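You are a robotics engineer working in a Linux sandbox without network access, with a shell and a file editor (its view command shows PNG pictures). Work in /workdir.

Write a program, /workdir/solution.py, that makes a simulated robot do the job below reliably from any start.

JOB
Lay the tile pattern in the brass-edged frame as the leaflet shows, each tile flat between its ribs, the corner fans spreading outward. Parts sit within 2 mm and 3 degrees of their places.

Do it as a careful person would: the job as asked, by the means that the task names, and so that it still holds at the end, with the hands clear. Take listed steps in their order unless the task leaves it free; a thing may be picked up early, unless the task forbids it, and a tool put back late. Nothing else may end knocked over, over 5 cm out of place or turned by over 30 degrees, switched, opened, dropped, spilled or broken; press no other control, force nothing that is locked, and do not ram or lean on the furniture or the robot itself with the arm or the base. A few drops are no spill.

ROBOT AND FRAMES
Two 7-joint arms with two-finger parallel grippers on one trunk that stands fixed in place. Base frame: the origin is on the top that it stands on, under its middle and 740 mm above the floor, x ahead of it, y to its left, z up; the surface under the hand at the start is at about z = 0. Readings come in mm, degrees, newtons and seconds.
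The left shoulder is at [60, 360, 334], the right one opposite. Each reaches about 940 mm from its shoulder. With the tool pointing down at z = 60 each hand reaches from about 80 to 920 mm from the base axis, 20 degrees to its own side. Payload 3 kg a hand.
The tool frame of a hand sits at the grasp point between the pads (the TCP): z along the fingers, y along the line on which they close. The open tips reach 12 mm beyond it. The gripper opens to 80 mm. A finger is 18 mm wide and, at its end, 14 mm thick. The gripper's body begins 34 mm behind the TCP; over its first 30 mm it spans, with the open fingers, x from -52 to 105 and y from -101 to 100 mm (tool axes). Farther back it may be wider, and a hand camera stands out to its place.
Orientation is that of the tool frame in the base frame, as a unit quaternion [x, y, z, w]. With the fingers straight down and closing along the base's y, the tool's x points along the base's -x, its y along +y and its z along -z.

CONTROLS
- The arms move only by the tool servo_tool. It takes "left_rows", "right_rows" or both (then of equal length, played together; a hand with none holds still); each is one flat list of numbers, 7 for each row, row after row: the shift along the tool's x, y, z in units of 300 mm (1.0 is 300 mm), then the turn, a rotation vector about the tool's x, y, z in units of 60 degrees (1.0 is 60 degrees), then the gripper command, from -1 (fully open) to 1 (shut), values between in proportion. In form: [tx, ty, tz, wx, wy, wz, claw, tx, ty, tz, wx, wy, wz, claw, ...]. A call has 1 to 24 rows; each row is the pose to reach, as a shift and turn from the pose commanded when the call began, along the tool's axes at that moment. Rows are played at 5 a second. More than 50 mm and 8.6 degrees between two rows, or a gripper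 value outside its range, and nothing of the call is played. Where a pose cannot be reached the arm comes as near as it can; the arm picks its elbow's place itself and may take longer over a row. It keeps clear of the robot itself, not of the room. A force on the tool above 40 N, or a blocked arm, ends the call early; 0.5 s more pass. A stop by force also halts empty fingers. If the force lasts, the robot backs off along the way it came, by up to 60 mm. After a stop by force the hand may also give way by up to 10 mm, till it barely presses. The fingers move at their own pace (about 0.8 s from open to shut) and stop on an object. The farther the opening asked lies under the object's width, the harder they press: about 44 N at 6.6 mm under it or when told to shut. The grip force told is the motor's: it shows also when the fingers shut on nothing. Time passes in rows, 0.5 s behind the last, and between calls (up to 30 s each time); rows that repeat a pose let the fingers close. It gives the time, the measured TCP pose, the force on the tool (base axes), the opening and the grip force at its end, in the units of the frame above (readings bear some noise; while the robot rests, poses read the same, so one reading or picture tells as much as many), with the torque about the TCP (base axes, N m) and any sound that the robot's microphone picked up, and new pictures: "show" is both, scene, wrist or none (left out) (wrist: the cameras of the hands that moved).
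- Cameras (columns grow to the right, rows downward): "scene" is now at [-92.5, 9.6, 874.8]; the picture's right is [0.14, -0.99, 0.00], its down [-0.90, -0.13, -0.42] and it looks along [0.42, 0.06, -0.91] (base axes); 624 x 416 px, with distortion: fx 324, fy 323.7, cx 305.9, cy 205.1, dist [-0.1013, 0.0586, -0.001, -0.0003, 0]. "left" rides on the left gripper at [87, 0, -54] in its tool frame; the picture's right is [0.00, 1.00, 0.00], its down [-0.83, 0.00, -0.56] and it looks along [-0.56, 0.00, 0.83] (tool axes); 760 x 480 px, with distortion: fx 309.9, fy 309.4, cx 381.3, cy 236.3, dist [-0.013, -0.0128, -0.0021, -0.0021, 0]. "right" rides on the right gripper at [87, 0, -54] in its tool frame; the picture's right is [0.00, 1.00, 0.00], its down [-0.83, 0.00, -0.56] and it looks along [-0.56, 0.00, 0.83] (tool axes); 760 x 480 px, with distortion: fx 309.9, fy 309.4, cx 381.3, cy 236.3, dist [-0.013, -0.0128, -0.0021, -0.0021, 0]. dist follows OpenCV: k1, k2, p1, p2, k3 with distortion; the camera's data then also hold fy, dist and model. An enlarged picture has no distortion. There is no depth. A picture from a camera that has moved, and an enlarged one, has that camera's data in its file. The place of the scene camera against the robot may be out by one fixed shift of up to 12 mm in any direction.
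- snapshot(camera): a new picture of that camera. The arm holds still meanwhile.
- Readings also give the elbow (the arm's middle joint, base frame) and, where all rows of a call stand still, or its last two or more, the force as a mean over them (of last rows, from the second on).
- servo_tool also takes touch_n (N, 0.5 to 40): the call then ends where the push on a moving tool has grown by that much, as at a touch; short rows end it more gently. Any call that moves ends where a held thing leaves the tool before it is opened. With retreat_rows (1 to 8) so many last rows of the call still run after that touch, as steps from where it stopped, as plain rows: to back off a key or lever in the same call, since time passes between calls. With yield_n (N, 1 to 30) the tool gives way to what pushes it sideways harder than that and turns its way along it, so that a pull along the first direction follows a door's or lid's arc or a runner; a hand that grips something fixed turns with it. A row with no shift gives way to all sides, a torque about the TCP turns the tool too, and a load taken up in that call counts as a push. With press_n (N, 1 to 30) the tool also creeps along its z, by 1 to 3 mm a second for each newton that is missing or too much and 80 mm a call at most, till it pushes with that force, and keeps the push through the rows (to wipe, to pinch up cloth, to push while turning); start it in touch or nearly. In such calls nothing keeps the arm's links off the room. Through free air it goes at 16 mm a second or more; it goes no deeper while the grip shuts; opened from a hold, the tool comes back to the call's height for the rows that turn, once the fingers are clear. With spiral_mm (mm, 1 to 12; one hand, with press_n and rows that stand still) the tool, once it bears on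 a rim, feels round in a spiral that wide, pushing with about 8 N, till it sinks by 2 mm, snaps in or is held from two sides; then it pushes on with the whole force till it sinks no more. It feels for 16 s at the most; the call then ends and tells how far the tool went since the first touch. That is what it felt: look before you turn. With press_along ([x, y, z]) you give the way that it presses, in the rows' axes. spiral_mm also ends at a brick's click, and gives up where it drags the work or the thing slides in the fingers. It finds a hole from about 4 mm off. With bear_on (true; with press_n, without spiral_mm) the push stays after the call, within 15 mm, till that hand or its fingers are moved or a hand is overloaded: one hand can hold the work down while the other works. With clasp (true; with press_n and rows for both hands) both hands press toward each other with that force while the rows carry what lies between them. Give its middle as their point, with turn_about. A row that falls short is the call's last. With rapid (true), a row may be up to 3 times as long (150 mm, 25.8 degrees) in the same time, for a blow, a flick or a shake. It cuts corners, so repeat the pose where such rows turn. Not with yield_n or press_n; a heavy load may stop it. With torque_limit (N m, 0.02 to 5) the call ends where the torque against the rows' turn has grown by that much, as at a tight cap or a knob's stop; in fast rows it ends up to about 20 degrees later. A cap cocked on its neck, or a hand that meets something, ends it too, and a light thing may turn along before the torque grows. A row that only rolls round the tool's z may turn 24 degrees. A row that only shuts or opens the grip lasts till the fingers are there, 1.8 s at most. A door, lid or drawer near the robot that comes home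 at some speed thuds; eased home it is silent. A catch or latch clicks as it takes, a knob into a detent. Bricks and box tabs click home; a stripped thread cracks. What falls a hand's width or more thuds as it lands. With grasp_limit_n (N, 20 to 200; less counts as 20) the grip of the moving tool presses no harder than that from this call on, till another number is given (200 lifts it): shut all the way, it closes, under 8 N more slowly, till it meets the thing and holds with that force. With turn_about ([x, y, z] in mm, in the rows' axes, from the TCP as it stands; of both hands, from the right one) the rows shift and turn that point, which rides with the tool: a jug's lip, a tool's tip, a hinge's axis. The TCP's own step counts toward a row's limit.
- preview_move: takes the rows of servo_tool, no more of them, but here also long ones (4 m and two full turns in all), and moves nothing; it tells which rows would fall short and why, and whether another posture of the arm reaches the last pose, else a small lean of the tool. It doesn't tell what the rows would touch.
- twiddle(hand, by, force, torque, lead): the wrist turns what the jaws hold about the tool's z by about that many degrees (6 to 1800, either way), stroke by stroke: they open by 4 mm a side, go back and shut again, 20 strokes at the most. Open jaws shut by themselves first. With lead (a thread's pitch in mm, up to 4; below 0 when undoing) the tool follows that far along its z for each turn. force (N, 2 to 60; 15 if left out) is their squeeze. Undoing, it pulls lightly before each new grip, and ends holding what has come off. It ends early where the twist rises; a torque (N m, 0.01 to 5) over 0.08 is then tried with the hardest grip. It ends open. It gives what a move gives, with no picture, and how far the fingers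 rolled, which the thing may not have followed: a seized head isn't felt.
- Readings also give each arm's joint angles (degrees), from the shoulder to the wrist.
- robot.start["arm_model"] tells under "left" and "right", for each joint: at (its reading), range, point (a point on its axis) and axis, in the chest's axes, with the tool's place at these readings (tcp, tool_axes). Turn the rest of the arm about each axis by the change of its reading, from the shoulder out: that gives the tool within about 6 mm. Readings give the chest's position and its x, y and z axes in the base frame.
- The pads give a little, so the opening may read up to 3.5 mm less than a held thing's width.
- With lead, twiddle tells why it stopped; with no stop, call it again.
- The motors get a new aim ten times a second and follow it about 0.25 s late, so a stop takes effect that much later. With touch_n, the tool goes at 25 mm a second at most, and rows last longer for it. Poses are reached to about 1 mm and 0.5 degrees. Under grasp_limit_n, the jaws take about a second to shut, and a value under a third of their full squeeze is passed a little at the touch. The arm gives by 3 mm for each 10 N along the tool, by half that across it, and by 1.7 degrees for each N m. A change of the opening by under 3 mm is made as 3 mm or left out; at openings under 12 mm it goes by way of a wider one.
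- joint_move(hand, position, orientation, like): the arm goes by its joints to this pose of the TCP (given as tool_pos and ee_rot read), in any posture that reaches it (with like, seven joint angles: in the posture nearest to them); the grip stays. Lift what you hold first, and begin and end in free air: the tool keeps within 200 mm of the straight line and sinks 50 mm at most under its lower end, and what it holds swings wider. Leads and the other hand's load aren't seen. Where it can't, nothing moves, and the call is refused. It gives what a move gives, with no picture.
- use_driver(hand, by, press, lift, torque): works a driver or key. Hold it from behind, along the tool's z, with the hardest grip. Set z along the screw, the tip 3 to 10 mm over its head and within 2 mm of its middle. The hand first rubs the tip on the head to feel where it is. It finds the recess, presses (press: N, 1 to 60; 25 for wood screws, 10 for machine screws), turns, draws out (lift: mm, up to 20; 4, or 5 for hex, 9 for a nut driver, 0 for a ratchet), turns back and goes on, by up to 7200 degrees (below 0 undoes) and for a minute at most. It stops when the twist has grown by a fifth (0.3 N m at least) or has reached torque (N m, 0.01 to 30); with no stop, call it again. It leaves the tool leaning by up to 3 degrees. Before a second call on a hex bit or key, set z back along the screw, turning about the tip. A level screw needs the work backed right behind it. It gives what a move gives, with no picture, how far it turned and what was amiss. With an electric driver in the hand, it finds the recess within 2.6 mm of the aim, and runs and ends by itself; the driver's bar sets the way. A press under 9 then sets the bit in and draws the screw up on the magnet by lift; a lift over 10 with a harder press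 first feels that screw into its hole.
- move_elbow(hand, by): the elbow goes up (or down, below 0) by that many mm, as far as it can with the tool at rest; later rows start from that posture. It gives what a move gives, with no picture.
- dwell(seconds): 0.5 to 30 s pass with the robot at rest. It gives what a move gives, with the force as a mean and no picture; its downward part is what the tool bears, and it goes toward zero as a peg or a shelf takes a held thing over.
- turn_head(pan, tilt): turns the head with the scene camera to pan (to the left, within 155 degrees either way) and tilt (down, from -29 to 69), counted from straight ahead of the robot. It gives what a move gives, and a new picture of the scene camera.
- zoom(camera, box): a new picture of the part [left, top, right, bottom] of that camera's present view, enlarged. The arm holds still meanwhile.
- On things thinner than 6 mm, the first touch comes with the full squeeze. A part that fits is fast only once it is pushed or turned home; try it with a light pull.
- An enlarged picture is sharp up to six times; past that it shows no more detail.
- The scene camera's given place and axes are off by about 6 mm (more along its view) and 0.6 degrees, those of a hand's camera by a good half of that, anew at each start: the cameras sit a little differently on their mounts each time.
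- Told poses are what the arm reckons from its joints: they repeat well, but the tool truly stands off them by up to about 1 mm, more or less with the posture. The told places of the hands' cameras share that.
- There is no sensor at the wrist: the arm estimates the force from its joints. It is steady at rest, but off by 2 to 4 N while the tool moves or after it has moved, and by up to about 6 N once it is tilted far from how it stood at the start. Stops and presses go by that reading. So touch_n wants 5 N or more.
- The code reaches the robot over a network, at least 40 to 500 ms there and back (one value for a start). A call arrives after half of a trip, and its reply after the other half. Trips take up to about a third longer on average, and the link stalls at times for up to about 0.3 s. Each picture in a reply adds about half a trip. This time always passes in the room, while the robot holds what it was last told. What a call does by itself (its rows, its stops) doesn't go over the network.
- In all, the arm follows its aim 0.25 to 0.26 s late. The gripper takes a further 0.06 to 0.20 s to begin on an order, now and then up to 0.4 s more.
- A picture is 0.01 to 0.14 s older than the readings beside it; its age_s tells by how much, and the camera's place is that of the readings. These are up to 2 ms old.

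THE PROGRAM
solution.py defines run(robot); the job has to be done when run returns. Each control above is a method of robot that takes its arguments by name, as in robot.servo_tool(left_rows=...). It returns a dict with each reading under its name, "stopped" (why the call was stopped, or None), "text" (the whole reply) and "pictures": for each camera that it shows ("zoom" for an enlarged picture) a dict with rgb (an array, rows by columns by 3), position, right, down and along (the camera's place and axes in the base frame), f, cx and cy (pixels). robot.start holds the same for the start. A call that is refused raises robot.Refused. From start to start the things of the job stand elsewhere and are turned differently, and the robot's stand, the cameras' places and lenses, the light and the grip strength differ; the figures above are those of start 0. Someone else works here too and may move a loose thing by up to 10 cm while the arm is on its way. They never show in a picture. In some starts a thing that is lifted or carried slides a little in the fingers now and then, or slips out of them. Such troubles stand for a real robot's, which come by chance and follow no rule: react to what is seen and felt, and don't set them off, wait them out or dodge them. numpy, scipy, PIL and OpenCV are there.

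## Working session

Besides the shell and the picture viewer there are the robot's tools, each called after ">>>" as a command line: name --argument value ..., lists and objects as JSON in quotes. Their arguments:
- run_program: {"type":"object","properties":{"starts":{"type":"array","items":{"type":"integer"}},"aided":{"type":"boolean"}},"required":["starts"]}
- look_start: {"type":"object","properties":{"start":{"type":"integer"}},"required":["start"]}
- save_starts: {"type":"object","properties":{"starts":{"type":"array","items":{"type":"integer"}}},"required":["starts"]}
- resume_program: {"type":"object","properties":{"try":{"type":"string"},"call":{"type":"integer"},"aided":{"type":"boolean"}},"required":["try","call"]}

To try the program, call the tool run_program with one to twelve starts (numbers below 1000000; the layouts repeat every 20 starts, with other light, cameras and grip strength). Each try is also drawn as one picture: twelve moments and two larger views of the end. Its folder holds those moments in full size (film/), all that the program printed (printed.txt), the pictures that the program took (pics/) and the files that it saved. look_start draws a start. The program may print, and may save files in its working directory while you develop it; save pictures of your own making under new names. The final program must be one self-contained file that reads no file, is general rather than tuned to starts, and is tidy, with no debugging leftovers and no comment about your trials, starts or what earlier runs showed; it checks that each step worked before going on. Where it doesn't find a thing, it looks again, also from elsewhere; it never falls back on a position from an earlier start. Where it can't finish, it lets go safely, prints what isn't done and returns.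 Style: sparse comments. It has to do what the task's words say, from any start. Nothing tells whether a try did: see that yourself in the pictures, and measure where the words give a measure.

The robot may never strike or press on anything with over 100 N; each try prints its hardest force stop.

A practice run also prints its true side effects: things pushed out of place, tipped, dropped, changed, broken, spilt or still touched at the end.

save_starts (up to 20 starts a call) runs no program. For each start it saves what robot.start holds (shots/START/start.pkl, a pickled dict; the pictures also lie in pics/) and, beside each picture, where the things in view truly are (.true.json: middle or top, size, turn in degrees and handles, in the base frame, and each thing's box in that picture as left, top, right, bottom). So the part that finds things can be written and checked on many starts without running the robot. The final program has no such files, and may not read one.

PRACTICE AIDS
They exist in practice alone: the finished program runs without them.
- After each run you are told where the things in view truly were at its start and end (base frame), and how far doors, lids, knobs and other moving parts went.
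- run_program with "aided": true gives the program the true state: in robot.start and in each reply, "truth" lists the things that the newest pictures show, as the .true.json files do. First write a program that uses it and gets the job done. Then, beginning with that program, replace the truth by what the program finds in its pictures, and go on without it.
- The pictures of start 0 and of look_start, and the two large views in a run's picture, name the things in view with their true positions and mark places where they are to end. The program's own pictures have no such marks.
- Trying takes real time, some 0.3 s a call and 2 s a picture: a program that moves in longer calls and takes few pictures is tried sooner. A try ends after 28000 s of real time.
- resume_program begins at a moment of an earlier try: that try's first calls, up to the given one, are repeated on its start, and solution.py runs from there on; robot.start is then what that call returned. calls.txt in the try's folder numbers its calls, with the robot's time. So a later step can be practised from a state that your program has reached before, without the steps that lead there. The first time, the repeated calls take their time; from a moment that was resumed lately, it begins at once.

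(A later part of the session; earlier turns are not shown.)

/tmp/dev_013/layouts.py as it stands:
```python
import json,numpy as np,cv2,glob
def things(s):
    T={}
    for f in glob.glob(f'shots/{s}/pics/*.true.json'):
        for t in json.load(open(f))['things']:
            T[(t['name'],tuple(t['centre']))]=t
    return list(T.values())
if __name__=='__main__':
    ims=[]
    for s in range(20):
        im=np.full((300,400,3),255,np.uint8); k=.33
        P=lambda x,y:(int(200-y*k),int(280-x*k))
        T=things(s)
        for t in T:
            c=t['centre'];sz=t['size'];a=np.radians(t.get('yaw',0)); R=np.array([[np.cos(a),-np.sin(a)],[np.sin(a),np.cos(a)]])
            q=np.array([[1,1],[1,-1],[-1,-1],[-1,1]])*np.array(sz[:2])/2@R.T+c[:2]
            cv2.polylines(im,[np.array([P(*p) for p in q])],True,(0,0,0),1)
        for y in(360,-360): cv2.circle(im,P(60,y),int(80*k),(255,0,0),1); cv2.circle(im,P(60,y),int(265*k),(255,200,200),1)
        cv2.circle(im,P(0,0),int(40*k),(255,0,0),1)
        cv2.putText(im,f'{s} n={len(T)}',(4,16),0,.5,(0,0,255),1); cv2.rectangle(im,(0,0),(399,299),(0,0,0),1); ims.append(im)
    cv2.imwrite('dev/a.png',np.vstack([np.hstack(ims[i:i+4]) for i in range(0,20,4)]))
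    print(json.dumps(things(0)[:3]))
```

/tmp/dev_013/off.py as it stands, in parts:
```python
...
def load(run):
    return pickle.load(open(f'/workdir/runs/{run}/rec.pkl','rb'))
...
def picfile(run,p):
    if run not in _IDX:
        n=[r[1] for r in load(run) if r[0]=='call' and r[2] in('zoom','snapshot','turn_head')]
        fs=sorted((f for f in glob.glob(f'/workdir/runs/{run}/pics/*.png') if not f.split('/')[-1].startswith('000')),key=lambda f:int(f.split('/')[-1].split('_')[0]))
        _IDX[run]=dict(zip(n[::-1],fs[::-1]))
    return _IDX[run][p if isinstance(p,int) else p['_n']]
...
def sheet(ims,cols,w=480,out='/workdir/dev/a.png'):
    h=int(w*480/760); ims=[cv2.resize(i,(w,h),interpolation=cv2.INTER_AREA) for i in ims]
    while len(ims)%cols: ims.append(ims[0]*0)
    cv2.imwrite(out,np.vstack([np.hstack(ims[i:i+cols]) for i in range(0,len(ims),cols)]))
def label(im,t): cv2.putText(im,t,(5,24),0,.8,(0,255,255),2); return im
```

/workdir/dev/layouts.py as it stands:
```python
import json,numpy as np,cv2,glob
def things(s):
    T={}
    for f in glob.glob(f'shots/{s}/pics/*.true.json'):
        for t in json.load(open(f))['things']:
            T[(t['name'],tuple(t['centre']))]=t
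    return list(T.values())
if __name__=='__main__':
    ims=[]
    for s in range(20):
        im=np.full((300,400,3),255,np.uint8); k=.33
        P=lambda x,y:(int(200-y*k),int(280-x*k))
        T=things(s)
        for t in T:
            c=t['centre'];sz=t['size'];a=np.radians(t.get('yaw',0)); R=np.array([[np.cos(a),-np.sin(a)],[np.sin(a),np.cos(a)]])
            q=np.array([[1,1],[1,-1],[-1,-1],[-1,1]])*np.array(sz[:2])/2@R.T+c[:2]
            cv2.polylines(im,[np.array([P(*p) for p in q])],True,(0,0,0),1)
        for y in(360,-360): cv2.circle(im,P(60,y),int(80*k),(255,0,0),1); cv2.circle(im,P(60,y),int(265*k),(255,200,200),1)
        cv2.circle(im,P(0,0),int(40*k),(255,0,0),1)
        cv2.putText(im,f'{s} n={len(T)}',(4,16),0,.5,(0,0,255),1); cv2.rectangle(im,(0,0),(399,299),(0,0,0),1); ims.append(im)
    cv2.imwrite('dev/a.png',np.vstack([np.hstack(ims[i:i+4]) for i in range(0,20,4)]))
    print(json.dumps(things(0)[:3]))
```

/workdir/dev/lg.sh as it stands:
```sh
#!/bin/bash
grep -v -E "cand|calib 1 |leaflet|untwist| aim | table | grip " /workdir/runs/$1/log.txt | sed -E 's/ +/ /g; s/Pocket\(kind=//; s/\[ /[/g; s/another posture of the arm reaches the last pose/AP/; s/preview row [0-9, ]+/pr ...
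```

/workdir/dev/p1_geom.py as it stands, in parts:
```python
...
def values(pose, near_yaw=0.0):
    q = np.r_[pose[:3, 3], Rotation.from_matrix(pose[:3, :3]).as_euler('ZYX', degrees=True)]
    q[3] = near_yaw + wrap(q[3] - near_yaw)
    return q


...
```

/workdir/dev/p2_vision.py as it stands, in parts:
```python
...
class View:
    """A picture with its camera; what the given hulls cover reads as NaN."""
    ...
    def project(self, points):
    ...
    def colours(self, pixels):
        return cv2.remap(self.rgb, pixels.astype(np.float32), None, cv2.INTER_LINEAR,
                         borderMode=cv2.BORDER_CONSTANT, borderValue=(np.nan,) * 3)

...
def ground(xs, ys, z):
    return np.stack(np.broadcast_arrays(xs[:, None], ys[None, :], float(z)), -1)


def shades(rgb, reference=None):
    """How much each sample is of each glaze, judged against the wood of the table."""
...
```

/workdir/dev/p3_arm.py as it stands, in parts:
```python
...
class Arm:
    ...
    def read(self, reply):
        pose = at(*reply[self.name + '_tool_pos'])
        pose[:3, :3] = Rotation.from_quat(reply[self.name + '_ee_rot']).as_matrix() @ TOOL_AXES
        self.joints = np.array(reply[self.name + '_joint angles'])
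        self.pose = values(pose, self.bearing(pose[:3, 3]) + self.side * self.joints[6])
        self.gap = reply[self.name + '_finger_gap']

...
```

```bash
cd /workdir; du -sh runs/015*; python3 - <<'E'
exec(open('/workdir/dev/off.py').read())
R=load('015_start15')
last=[r for r in R if r[0]=='call' and r[4].get('truth')][-1]
print(last[1],last[2]); 
for t in last[4]['truth']: 
    if 'border' in t['name']: print(t)
E
for s in 6 8 9 11 15; do echo == $s; grep -E "INJECT|fallen|RETRY|DRAG|INPLACE|RELAY|press [1-9]|unwind|REFUSED" runs/015_start$s/log.txt | sed -E 's/ +/ /g; s/\[ /[/g' | cut -c1-150 | head -34; done
```

```text
48M	runs/015_start1
92M	runs/015_start11
174M	runs/015_start15
287M	runs/015_start6
247M	runs/015_start8
265M	runs/015_start9
1798 servo_tool
{'name': 'border tile', 'centre': [358.0, 369.0, 6.0], 'size': [128.0, 28.0, 12.0], 'yaw': -4.0, 'tilt': 0, 'foot_top_z': [0.0, 12.0]}
{'name': 'border tile', 'centre': [405.0, 132.0, 18.0], 'size': [128.0, 28.0, 12.0], 'yaw': 180.0, 'tilt': 0, 'foot_top_z': [12.0, 24.0]}
{'name': 'border tile', 'centre': [411.0, -120.0, 6.0], 'size': [128.0, 28.0, 12.0], 'yaw': 17.0, 'tilt': 0, 'foot_top_z': [0.0, 12.0]}
{'name': 'border tile', 'centre': [328.0, -148.0, 15.0], 'size': [128.0, 28.0, 12.0], 'yaw': -8.0, 'tilt': 8, 'foot_top_z': [0.0, 29.0]}
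== 6
41 unwind left 0.0 10
85 INJECT slide
87 DRAG flower left [477.16 227.08 24.3 0. 0. 0. ] [-42.43 42.43 0. 0. 0. 0. ]
105 fallen flower [387.93 357.01 11.58 67.18 34.99 -8.25] [389.43 356.25 8.13 73.31 30.51 -13.08] -1.0 0.18
108 unwind left 0.0 14
126 INJECT misplace 2.24 0.61
141 press 3.5
144 press 3.6
150 unwind left 0.0 8
175 INJECT slide
177 DRAG green right [240.06 179.05 24.3 120. 0. 0. ] [-34.44 -83.15 0. 0. 0. 0. ]
195 fallen green [205.21 96.1 -1.26 -84.4 -1.6 1.36] [205.11 95.59 -1.3 -84.64 0.57 1.35] 0.49 0.5
233 INJECT drop cream [296.22 -61.32 53.18 -154.21 -0.13 0. ]
234 RETRY injected drop
249 fallen cream [304.15 -80.7 11.51 0.6 -2.65 38.73] [303.48 -80.61 10.06 -0.96 0.71 34.41] 0.44 0.5
254 DRAG cream right [303.49 -87.4 32.26 0. 0. 0. ] [79.28 86.52 0. 0. 0. 0. ]
271 fallen cream [316.38 -73.94 8.24 -0.24 -0.62 26.95] [315.98 -73.86 7.23 -0.06 -0.27 23.99] 0.72 0.62
278 RETRY something is in the way of the fingers
291 fallen cream [314.85 -74.78 5.15 -0.45 -1.02 13.6 ] [315.82 -74. 6.8 -0.02 -0.28 23.25] 0.7 0.63
297 RETRY something is in the way of the fingers
301 RETRY the right arm stopped: the arm fell short
304 unwind right 0.0 45
329 INJECT misplace 3.1 -0.67
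342 press 2.6
345 press 2.8
351 DRAG cream left [319.94 -77.11 24.3 -120. 0. 0. ] [-90. 0. 0. 0. 0. 0.]
370 fallen cream [240.84 -84.01 5.13 -0.33 0.5 22.27] [242.2 -84.41 3.09 0.03 0.58 16.02] 0.53 0.54
374 RETRY the cream tile is not where it was
387 fallen cream [241.38 -84.24 4.53 -0.01 0.03 21.76] [242.13 -84.31 3.11 -0. 0.44 15.74] 0.54 0.56
391 RETRY the cream tile is not where it was
404 fallen cream [241.5 -84.29 4.7 0.29 0.03 21.86] [242.31 -84.33 2.93 -0.04 0.35 16.22] 0.55 0.56
408 RETRY the cream tile is not where it was
421 fallen cream [241.07 -84.05 4.78 0. -0.22 22.03] [242. -84.22 3.37 -0.01 0.41 15.84] 0.55 0.56
425 RETRY the cream tile is not where it was
== 8
41 unwind left 0.0 10
81 unwind right 0.0 7
124 INJECT drop green [395.22 4.23 54.13 93.64 0.06 0. ]
125 RETRY injected drop
139 fallen green [399.81 2.81 19.09 -86.86 8.11 22.31] [397.53 2.68 19.56 -87.16 8.54 2.84] 0.8 0.53
150 INJECT drop green [366.45 61.7 53.69 90.29 -0.73 -0.39]
151 RETRY injected drop
165 fallen green [262.97 166.9 49.96 11.3 14.68 35.91] [261.19 168.02 49.81 13.19 16.42 36.7 ] 1.61 0.16
232 fallen green [370.72 53.16 21.64 -89.71 -6.27 20.44] [371.32 53.23 20.8 -90.53 -4.58 17.12] 0.91 0.52
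234 RELAY green right [364.68 41.03 43.04 92.41 -4.98 -17.13] [239.87 36. 22.18 89.47 -10. 0. ] 44.73
257 INJECT misplace -2.98 0.09
272 press 4.0
276 press 4.0
312 RETRY the fingers missed the cream tile
325 fallen cream [432.61 -168.03 1.31 -70.65 -3.43 -3.94] [432.22 -166.55 -0.25 -71.14 0.01 1.08] 0.35 0.6
335 INJECT misplace -3.65 1.03
350 press 2.6
353 press 3.0
356 press 3.0
357 RETRY the cream tile does not lie flat
370 fallen cream [280.87 121.86 43.64 -5.4 -9.46 17.13] [281.94 121.12 43.62 -8.07 -10.13 16.26] -0.58 0.08
373 unwind right 0.0 11
439 fallen cream [378.16 7.23 13.87 0.85 3.84 5.26] [377.98 6.83 14.33 -0.35 3.17 0.72] 1.02 0.68
441 DRAG cream right [378.64 6.67 38.61 30. 0. 0. ] [5.63 -0.84 0. 0. 0. 0. ]
459 fallen cream [382.99 5.72 14.53 0.64 -0.79 -22.02] [383.39 5.5 15.35 -0.12 -1. -14.15] 0.62 0.61
461 INPLACE Pocket(kind='cream', x=-22, y=-44, yaw=0) right [383.61 5.99 36.6 30. 0. 0. ]
477 INJECT misplace 1.9 -3.21
489 press 2.8
492 press 2.6
495 press 2.5
496 RETRY the cream tile does not lie flat
508 fallen cream [433.71 92.42 20.23 -0.8 -2.33 -22.66] [436.7 92.78 18.25 -0.81 -4.13 -15.68] 0.8 0.61
510 DRAG cream right [435.92 96.04 42.08 30. 0. 0. ] [-9.12 1.22 0. 0. 0. 0. ]
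528 fallen cream [425.48 93.09 17.37 0.12 1.28 -25.44] [428.8 93.24 18.5 0.05 -2.64 -15.57] 0.82 0.62
== 9
41 unwind left 0.0 10
81 unwind right 0.0 8
130 INJECT drop green [382.62 3.42 53.5 83.91 -0.08 -0. ]
131 RETRY injected drop
145 fallen green [383.07 -8.54 14.41 85.99 -22.4 0.24] [382.88 -8. 13.69 86.22 -20.06 2.79] 0.75 0.51
154 INJECT misplace -3.69 0.62
169 press 4.4
262 INJECT misplace -2.88 1.67
275 press 2.9
279 INJECT slide
283 DRAG border right [377.33 -213.84 24.3 30. 0. 0. ] [-34.44 83.15 0. 0. 0. 0. ]
299 fallen border [427.33 -324.49 24.68 -24.36 1.25 -34.33] [425.93 -324.47 25.31 -23.48 -2.73 -31.65] -6.8 0.05
316 INJECT misplace -3.73 0.93
331 press 3.0
338 unwind right 0.0 10
374 INJECT drop border [463.5 51.03 53.06 -102.17 -0.1 0. ]
375 RETRY injected drop
389 fallen border [571.77 -72.83 51.94 35.11 14.05 27.42] [570.94 -72.87 51.66 35.52 17.78 23.95] -0.44 0.21
392 unwind left 0.0 10
459 fallen border [463.34 51.14 25.54 78.83 -2.95 3.92] [462.97 50.8 23.52 77.6 -0.05 2.43] 0.91 0.59
470 INJECT drop border [489.94 85.53 52.97 86.47 0.16 0.69]
471 RETRY injected drop
485 fallen border [404.39 182.22 25.54 -1.73 -0.07 35.32] [402.38 180.63 24.27 1.26 1.66 37.92] 1.29 0.35
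488 unwind right 0.0 28
495 DRAG border left [402.82 173.26 46.03 0. 0. 0. ] [84.68 -80.18 0. 0. 0. 0. ]
511 fallen border [510.19 129.09 34.08 29.86 -8.95 -23.88] [510.49 132. 34.94 24.53 -9.6 -28.58] -3.46 0.12
514 unwind left 0.0 13
582 fallen border [492.67 85.03 17.14 89.14 -0.34 -1.27] [492.29 85.35 17. 89.06 -0.15 -2.37] 1.24 0.57
584 DRAG border right [491.8 85.33 41.29 0. 0. 0. ] [-5.23 15.09 0. 0. 0. 0. ]
602 fallen border [574.85 18.5 20.54 0.62 -5.86 -31.01] [570.93 15.08 14.75 4.54 -9.01 -23.25] -0.54 0.2
605 unwind right 0.0 27
675 fallen border [486.18 97.26 14.4 90.43 -0.25 23.3 ] [485.53 98.23 15.75 89.92 -0.48 19.07] 1.16 0.44
677 INPLACE Pocket(kind='border', x=82, y=0, yaw=90) right [487.06 100.45 36.2 0. 0. 0. ]
695 INJECT drop corner [387.6 27.92 53.33 99.48 0.17 -0. ]
== 11
41 unwind left 0.0 10
80 unwind right 0.0 8
106 RETRY the left arm stopped: stopped in row 3 (left hand): the held thing left the tool; the commanded pose is now the measured one
120 fallen flower [464.92 331.49 16.67 66.41 36.45 -13.26] [464.23 334.86 13.02 71.98 38.4 -11.59] 0.33 0.31
122 RELAY flower left [464.16 350.02 31.18 -102.19 -8.86 9.17] [340. 249.74 23.65 -63.02 30. -0. ] 44.7
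124 RETRY the flower tile is not where it was
137 fallen flower [508.91 347.21 12.43 78.33 -47.24 3.02] [508.53 347.61 11.84 83.77 -45.9 4.65] -1.0 0.13
140 unwind left 0.0 13
185 unwind left 0.0 9
221 INJECT drop green [445.92 -55.9 52.99 91.23 0.06 0. ]
222 RETRY injected drop
236 fallen green [444.06 -53.05 16.44 86.57 0.96 4.86] [444.18 -53.11 16.15 87.11 0.58 -0.66] 0.85 0.52
247 INJECT drop green [452.49 -22.23 53.47 89.54 1.12 -0.1 ]
248 RETRY injected drop
262 fallen green [454.59 -22.86 14.99 -89.78 -1.16 12.36] [454.75 -22.82 13.84 -90.29 0.72 7.81] 0.78 0.49
264 DRAG green right [453.11 -22.96 38.03 0. 0. 0. ] [-6.47 0.58 0. 0. 0. 0. ]
282 fallen green [447.51 -22.26 12.01 -89.68 2.08 -4.38] [447.44 -23.46 10.69 -90.08 2.79 -1.48] 0.78 0.5
284 INPLACE Pocket(kind='green', x=44, y=-22, yaw=90) right [448.28 -22.23 36.2 0. 0. 0. ]
292 unwind right 0.0 12
305 INJECT misplace 1.49 1.35
331 INJECT drop cream [376.37 -35.4 53.63 -26.36 -0.01 0. ]
332 RETRY injected drop
346 fallen cream [376.84 -32.71 23.03 -27.22 -0.22 36.37] [375.06 -33.76 26.41 -25.32 -1.32 13.84] 0.01 0.53
360 RETRY the cream tile is not where it was
373 fallen cream [620.78 631.33 23.88 -49.01 4.45 -46.63] [621.97 629.96 22.97 -50.41 5.71 -51.98] -1.0 0.13
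376 unwind left 0.0 15
390 RETRY the cream tile is not where it was
403 fallen cream [618.6 626.83 17.7 -49.03 2.27 -48.6 ] [616.67 627.69 18.14 -47.27 -0.23 -51.29] -1.0 0.15
406 unwind left 0.0 10
419 RETRY the cream tile is not where it was
432 fallen cream [734.06 410.12 52.37 -60.97 29.47 -2.36] [735.48 407.89 55.27 -62.13 35.14 -8.92] -0.0 0.15
435 unwind left 0.0 11
448 RETRY the cream tile is not where it was
461 fallen cream [740.08 429.28 55.97 21.63 -23.94 35.56] [744.53 427.75 60.8 28.79 -15.98 30.15] -1.0 0.09
== 15
41 unwind left 0.0 10
81 unwind right 0.0 7
112 INJECT slide
114 unwind left 0.0 10
118 DRAG green right [370.53 -166.33 24.3 0. 0. 0. ] [-32.34 13.39 0. 0. 0. 0. ]
135 fallen green [344.71 -155.5 0.26 -77.09 0. -8.3 ] [345.45 -155.58 -1.56 -77.36 0.3 -1.39] 0.73 0.5
145 INJECT misplace 1.12 -3.79
157 press 3.0
160 press 3.3
163 press 3.2
164 RETRY the green tile does not lie flat
176 fallen green [360.2 67.61 14.41 -90. -5.06 4.4 ] [359.96 67.33 13.85 -89.11 -3.59 -0.03] 0.79 0.45
185 INJECT misplace 3.54 1.73
196 press 5.0
200 press 4.3
227 INJECT slide
229 DRAG cream right [222.05 -146.19 26.64 60. 20. 0. ] [0. 90. 0. 0. 0. 0.]
247 fallen cream [219.6 -64.45 -0.74 41.71 0.06 6.04] [220.59 -64.36 -0.65 40.67 -0.49 0.98] 0.66 0.61
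258 INJECT misplace 3.89 0.85
273 press 7.3
276 press 7.3
280 press 6.9
281 RETRY the cream tile does not lie flat
293 fallen cream [390.71 4.4 20.61 1.45 -3.65 -20.85] [393.08 6.01 17.13 -0.58 -8.1 0.42] 0.81 0.69
303 INJECT misplace -2.63 -0.56
318 press 3.1
324 unwind right 0.0 17
339 INJECT drop cream [402.5 170.56 53.44 25.73 -0.2 0. ]
340 RETRY injected drop
354 fallen cream [395.34 176.33 7.95 12.34 3.04 -21.31] [395.26 176.48 8.5 12.03 2.2 -21.37] 0.75 0.7
364 INJECT misplace 2.25 -1.93
379 press 2.6
382 press 3.0
385 press 2.7
```

```bash
cd /workdir; cat > dev/mkset.py <<'E'
exec(open('/workdir/dev/off.py').read())
import os
out=pickle.load(open('/workdir/dev/set.pkl','rb')) if os.path.exists('/workdir/dev/set.pkl') else []
for run in sys.argv[1:]:
    R=load(run); T={}; last=None; seen=[]
    calls={r[1]:r for r in R if r[0]=='call'}
    for r in R:
        if r[0]!='fallen': continue
        _,n,srcs,kind,near,known,res=r[:7]
        tr={}
        for k in range(n-14,n+1):
            for t in calls.get(k,(0,0,0,0,{}))[4].get('truth',[]) if k in calls and calls[k][2] in('snapshot','zoom') else []:
                if 'tile' in t['name']: tr[tuple(np.round(np.array(t['centre'])/3))]=t
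        name={'green':'oblong','cream':'oblong'}.get(kind,kind)
        kc=np.array([h.mean(0) for h in known[:-1]]).reshape(-1,3)
        c=[t for t in tr.values() if t['name'].startswith(name) and (len(kc)==0 or norm(kc-t['centre'],axis=1).min()>6)]
        c.sort(key=lambda t:norm(np.array(t['centre'][:2])-near[:2]))
        key=(kind,tuple(np.round(np.array(near[:2])/25)),tuple(c[0]['centre']) if c else None)
        if key in seen: continue
        seen.append(key)
        out.append(dict(run=run,n=n,srcs=srcs,files=[picfile(run,s[0]) for s in srcs],kind=kind,near=np.array(near),known=known,truth=c[:3],all=list(tr.values())))
pickle.dump(out,open('/workdir/dev/set.pkl','wb'))
for i,o in enumerate(out):
    t=o['truth'][0] if o['truth'] else None
    print(i,o['run'][4:],o['n'],o['kind'],len(o['srcs']),o['near'][:2].round(),t and (t['centre'],t['yaw'],t['tilt']))
E
rm -f dev/set.pkl; python3 dev/mkset.py 015_start{6,8,9,11,15}
```

```text
0 start6 105 flower 4 [437. 268.] ([436.0, 268.0, 6.0], -84.0, 0)
1 start6 195 green 4 [206.  97.] ([205.0, 96.0, 6.0], -85.0, 0)
2 start6 249 cream 4 [297. -61.] ([304.0, -82.0, 12.0], 179.0, 19)
3 start6 271 cream 4 [317. -71.] ([316.0, -76.0, 14.0], 180.0, 24)
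4 start6 370 cream 4 [229. -76.] ([243.0, -86.0, 6.0], -180.0, 0)
5 start6 387 cream 4 [242. -84.] ([243.0, -86.0, 6.0], -180.0, 0)
6 start6 639 border 4 [402. -76.] ([403.0, -113.0, 6.0], 1.0, 180)
7 start6 711 border 4 [405.  50.] ([403.0, -113.0, 6.0], 1.0, 180)
8 start6 724 border 4 [405. 180.] ([403.0, -113.0, 6.0], 1.0, 180)
9 start6 765 border 4 [395. -40.] ([396.0, -31.0, 21.0], 0.0, 2)
10 start6 836 border 4 [405.  50.] ([396.0, -31.0, 21.0], 0.0, 2)
11 start6 849 border 4 [405. 180.] ([396.0, -31.0, 21.0], 0.0, 2)
12 start6 882 border 4 [405. -32.] ([405.0, -32.0, 18.0], 0.0, 0)
13 start6 953 border 4 [405.  50.] ([405.0, -32.0, 18.0], 0.0, 0)
14 start6 966 border 4 [405. 180.] ([405.0, -32.0, 18.0], 0.0, 0)
15 start6 1256 border 4 [321.  47.] ([323.0, 42.0, 21.0], -90.0, 2)
16 start6 1325 border 4 [405.  50.] ([323.0, 42.0, 21.0], -90.0, 2)
17 start6 2637 border 4 [503. -33.] ([403.0, -113.0, 6.0], 1.0, 180)
18 start8 139 green 4 [395.   3.] ([397.0, 2.0, 26.0], -87.0, 9)
19 start8 165 green 4 [366.  55.] ([369.0, 53.0, 27.0], -91.0, 17)
20 start8 232 green 4 [406.  50.] ([369.0, 53.0, 27.0], -91.0, 17)
21 start8 325 cream 4 [ 359. -199.] ([431.0, -167.0, 6.0], -71.0, 0)
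22 start8 370 cream 4 [380.   7.] ([378.0, 7.0, 21.0], 0.0, 4)
23 start8 439 cream 4 [406.  50.] ([449.0, 29.0, 18.0], -90.0, 0)
24 start8 459 cream 4 [385.   6.] ([383.0, 7.0, 18.0], 0.0, 0)
25 start8 508 cream 4 [429.  91.] ([436.0, 94.0, 21.0], 179.0, 4)
26 start8 528 cream 4 [430.  97.] ([429.0, 95.0, 21.0], -180.0, 3)
27 start8 566 border 4 [ 392. -100.] ([392.0, -101.0, 6.0], -2.0, 0)
28 start8 602 border 4 [414. 262.] ([413.0, 262.0, 6.0], 170.0, 0)
29 start8 823 corner 4 [510. -75.] ([492.0, -124.0, 6.0], 53.0, 180)
30 start8 892 corner 4 [406.  50.] ([492.0, -124.0, 6.0], 53.0, 180)
31 start8 905 corner 4 [406. 180.] ([492.0, -124.0, 6.0], 53.0, 180)
32 start8 918 corner 4 [406. -80.] ([492.0, -124.0, 6.0], 53.0, 180)
33 start9 145 green 4 [382.   4.] ([383.0, -11.0, 21.0], -94.0, 20)
34 start9 299 border 4 [ 377. -214.] ([328.0, -152.0, 6.0], 3.0, 0)
35 start9 389 border 4 [463.  51.] ([463.0, 51.0, 30.0], 78.0, 0)
36 start9 459 border 4 [405. 100.] ([463.0, 51.0, 30.0], 78.0, 0)
37 start9 485 border 4 [490.  86.] ([491.0, 85.0, 24.0], 89.0, 2)
38 start9 511 border 4 [402. 181.] ([491.0, 85.0, 24.0], 89.0, 2)
39 start9 582 border 4 [405. 100.] ([491.0, 85.0, 24.0], 89.0, 2)
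40 start9 602 border 4 [486. 100.] ([487.0, 100.0, 18.0], 90.0, 0)
41 start9 675 border 4 [405. 100.] ([487.0, 100.0, 18.0], 90.0, 0)
42 start9 710 corner 4 [389.  29.] ([388.0, 28.0, 30.0], 99.0, 0)
43 start9 783 corner 4 [405. 100.] ([388.0, 28.0, 30.0], 99.0, 0)
44 start9 796 corner 4 [405. 230.] ([388.0, 28.0, 30.0], 99.0, 0)
45 start9 809 corner 4 [405. -30.] ([388.0, 28.0, 30.0], 99.0, 0)
46 start9 1089 corner 4 [555. 353.] ([388.0, 28.0, 30.0], 99.0, 0)
47 start11 120 flower 4 [483. 200.] ([483.0, 197.0, 6.0], -172.0, 0)
48 start11 137 flower 4 [464. 335.] ([483.0, 197.0, 6.0], -172.0, 0)
49 start11 236 green 4 [445. -56.] ([445.0, -53.0, 23.0], -93.0, 0)
50 start11 262 green 4 [452. -22.] ([455.0, -22.0, 21.0], -90.0, 8)
51 start11 282 green 4 [447. -23.] ([448.0, -22.0, 18.0], -90.0, 0)
52 start11 346 cream 4 [375. -35.] ([376.0, -35.0, 30.0], -26.0, 0)
53 start11 373 cream 4 [597. 506.] ([361.0, 23.0, 18.0], -90.0, 0)
54 start15 135 green 4 [ 343. -155.] ([346.0, -156.0, 6.0], -77.0, 0)
55 start15 176 green 4 [362.  68.] ([360.0, 68.0, 21.0], -90.0, 4)
56 start15 247 cream 4 [222. -55.] ([221.0, -64.0, 6.0], 41.0, 0)
57 start15 293 cream 4 [387.   7.] ([392.0, 6.0, 24.0], -1.0, 9)
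58 start15 354 cream 4 [402. 171.] ([395.0, 179.0, 15.0], -168.0, 22)
59 start15 398 cream 4 [429.  92.] ([430.0, 93.0, 21.0], 180.0, 3)
60 start15 417 cream 4 [428.  91.] ([429.0, 93.0, 21.0], -180.0, 3)
61 start15 493 border 4 [ 413. -179.] ([414.0, -180.0, 6.0], -12.0, 0)
62 start15 529 border 4 [ 409. -124.] ([412.0, -120.0, 6.0], 17.0, 0)
63 start15 566 border 4 [ 410. -114.] ([410.0, -113.0, 18.0], -8.0, 0)
64 start15 637 border 4 [405.  50.] ([410.0, -113.0, 18.0], -8.0, 0)
65 start15 650 border 4 [405. 180.] ([410.0, -113.0, 18.0], -8.0, 0)
66 start15 663 border 4 [405. -80.] ([410.0, -113.0, 18.0], -8.0, 0)
67 start15 685 border 4 [ 334. -149.] ([328.0, -148.0, 15.0], -8.0, 8)
68 start15 752 border 4 [405.  50.] ([411.0, -120.0, 6.0], 17.0, 0)
69 start15 765 border 4 [405. 180.] ([411.0, -120.0, 6.0], 17.0, 0)
70 start15 778 border 4 [405. -80.] ([411.0, -120.0, 6.0], 17.0, 0)
71 start15 909 border 4 [343.  55.] ([411.0, -120.0, 6.0], 17.0, 0)
```

```bash
cd /workdir; cat > dev/t27.py <<'E'
exec(open('/workdir/dev/off.py').read())
S=pickle.load(open('/workdir/dev/set.pkl','rb'))
ims=[]
for i in map(int,sys.argv[1:]):
    for f in S[i]['files']: ims.append(label(np.clip(cv2.imread(f)*1.4,0,255).astype(np.uint8),str(i)))
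sheet(ims,4,480)
E
python3 dev/t27.py 0 6 29 42 52
```

```text
(no output)
```

View /workdir/dev/a.png

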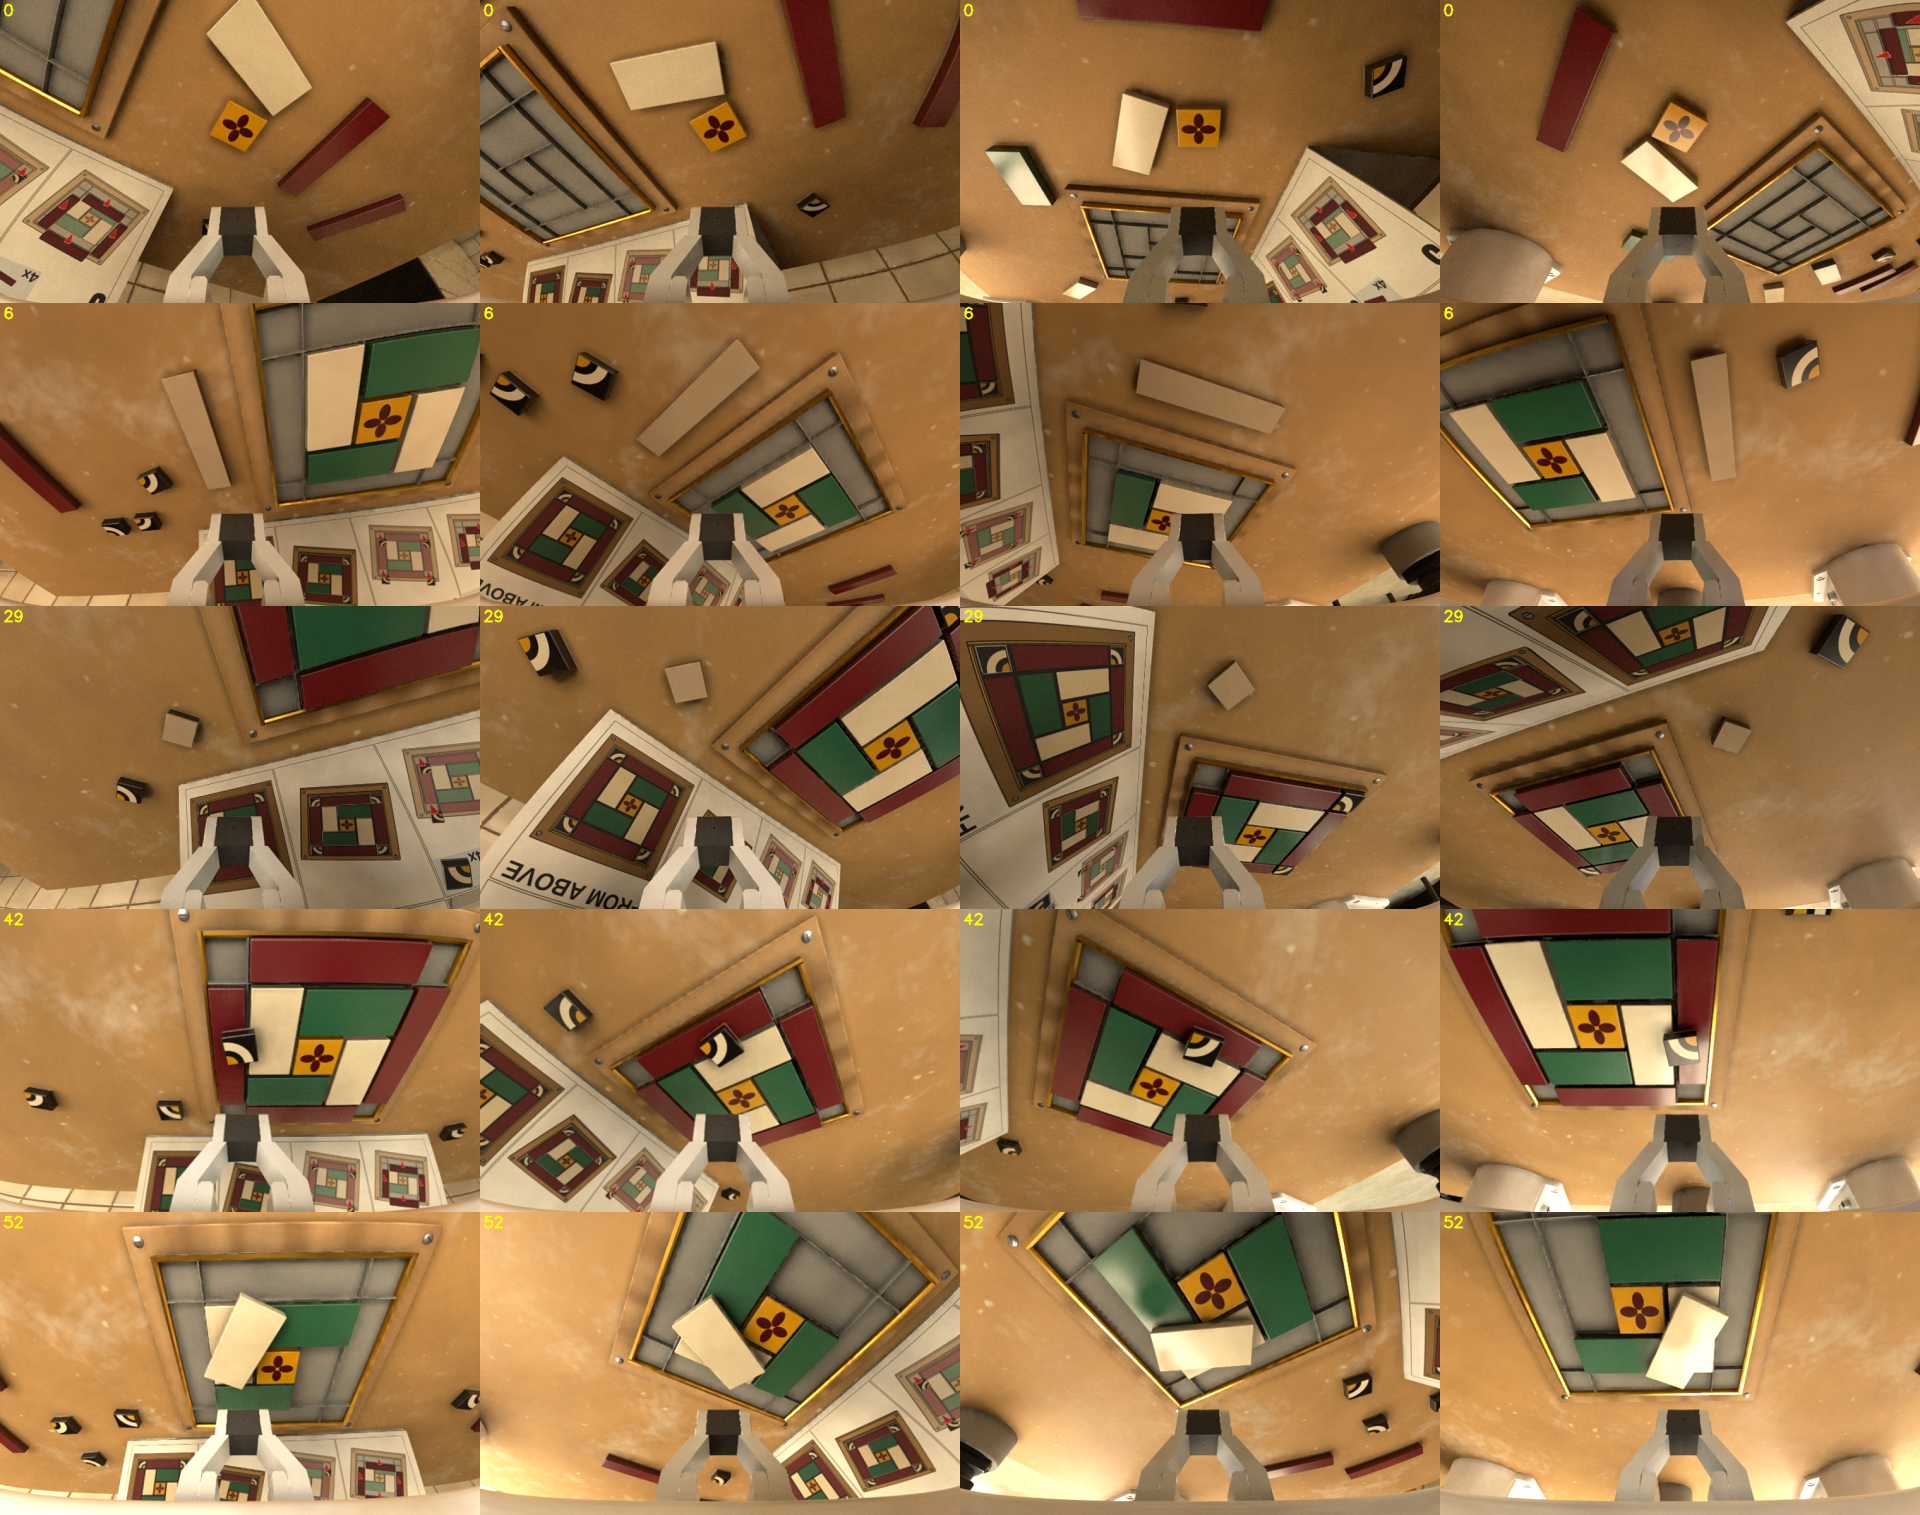

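```bash
cd /workdir; cat > dev/t28.py <<'E'
exec(open('/workdir/dev/off.py').read())
S=pickle.load(open('/workdir/dev/set.pkl','rb'))
def views_of(o):
    V=[]
    for (p,m,h),f in zip(o['srcs'],o['files']):
        p=dict(p); p['rgb']=cv2.imread(f)[...,::-1]; V.append(View(p,m,h))
    return V
def tones(v,pts):
    ref=shades(v.rgb[::3,::3])['reference']; rgb=v.colours(v.project(pts)); l=np.log(rgb+6)
    t=np.stack([l[...,0]-l[...,1],l[...,2]-l[...,1],l[...,1]],-1)-ref
    return np.nanmedian(t.reshape(-1,3),0)
if __name__=='__main__':
  for i in (6,29,4,52,56,21):
    o=S[i]; t=o['truth'][0]; c=t['centre']
    print(i,o['kind'],t['tilt'],*[tones(v,ground(c[0]+np.arange(-8,9.),c[1]+np.arange(-8,9.),c[2]+6)) for v in views_of(o)])
  for i,c in ((6,(405,-32)),(52,(405,82)),(52,(323,0)),(18,(487,50))):
    print(i,'bed',*[tones(v,ground(c[0]+np.arange(-8,9.),c[1]+np.arange(-8,9.),12)) for v in views_of(S[i])])
E
python3 dev/t28.py 2>&1 | grep -v -i warn
```

```text
  return np.nanmedian(t.reshape(-1,3),0)
6 border 180 [-0.1   0.19  0.17] [-0.1   0.21  0.21] [-0.09  0.16  0.08] [-0.09  0.16  0.13]
29 corner 180 [-0.1   0.19  0.15] [-0.1   0.21  0.21] [-0.09  0.16  0.16] [-0.09  0.17  0.13]
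4 cream 0 [-0.16  0.23  0.41] [-0.14  0.19  0.35] [-0.17  0.22  0.5 ] [-0.16  0.2   0.4 ]
52 cream 0 [-0.16  0.22  0.36] [-0.13  0.15  0.18] [-0.17  0.24  0.49] [-0.17  0.25  0.51]
56 cream 0 [-0.15  0.24  0.35] [-0.15  0.22  0.36] [-0.15  0.2   0.37] [-0.18  0.27  0.58]
21 cream 0 [-0.13  0.21  0.21] [-0.14  0.24  0.31] [-0.14  0.2   0.35] [-0.13  0.19  0.24]
6 bed [-0.21  0.34 -0.05] [-0.21  0.36 -0.01] [-0.2   0.31 -0.11] [-0.2   0.3  -0.08]
52 bed [-0.21  0.34 -0.09] [-0.19  0.27 -0.21] [nan nan nan] [-0.2   0.31 -0.11]
52 bed [-0.22  0.34 -0.08] [-0.19  0.27 -0.22] [-0.2   0.3  -0.12] [-0.19  0.26 -0.09]
18 bed [-0.21  0.35 -0.19] [-0.2   0.35 -0.23] [-0.19  0.3  -0.26] [-0.19  0.3  -0.28]
```

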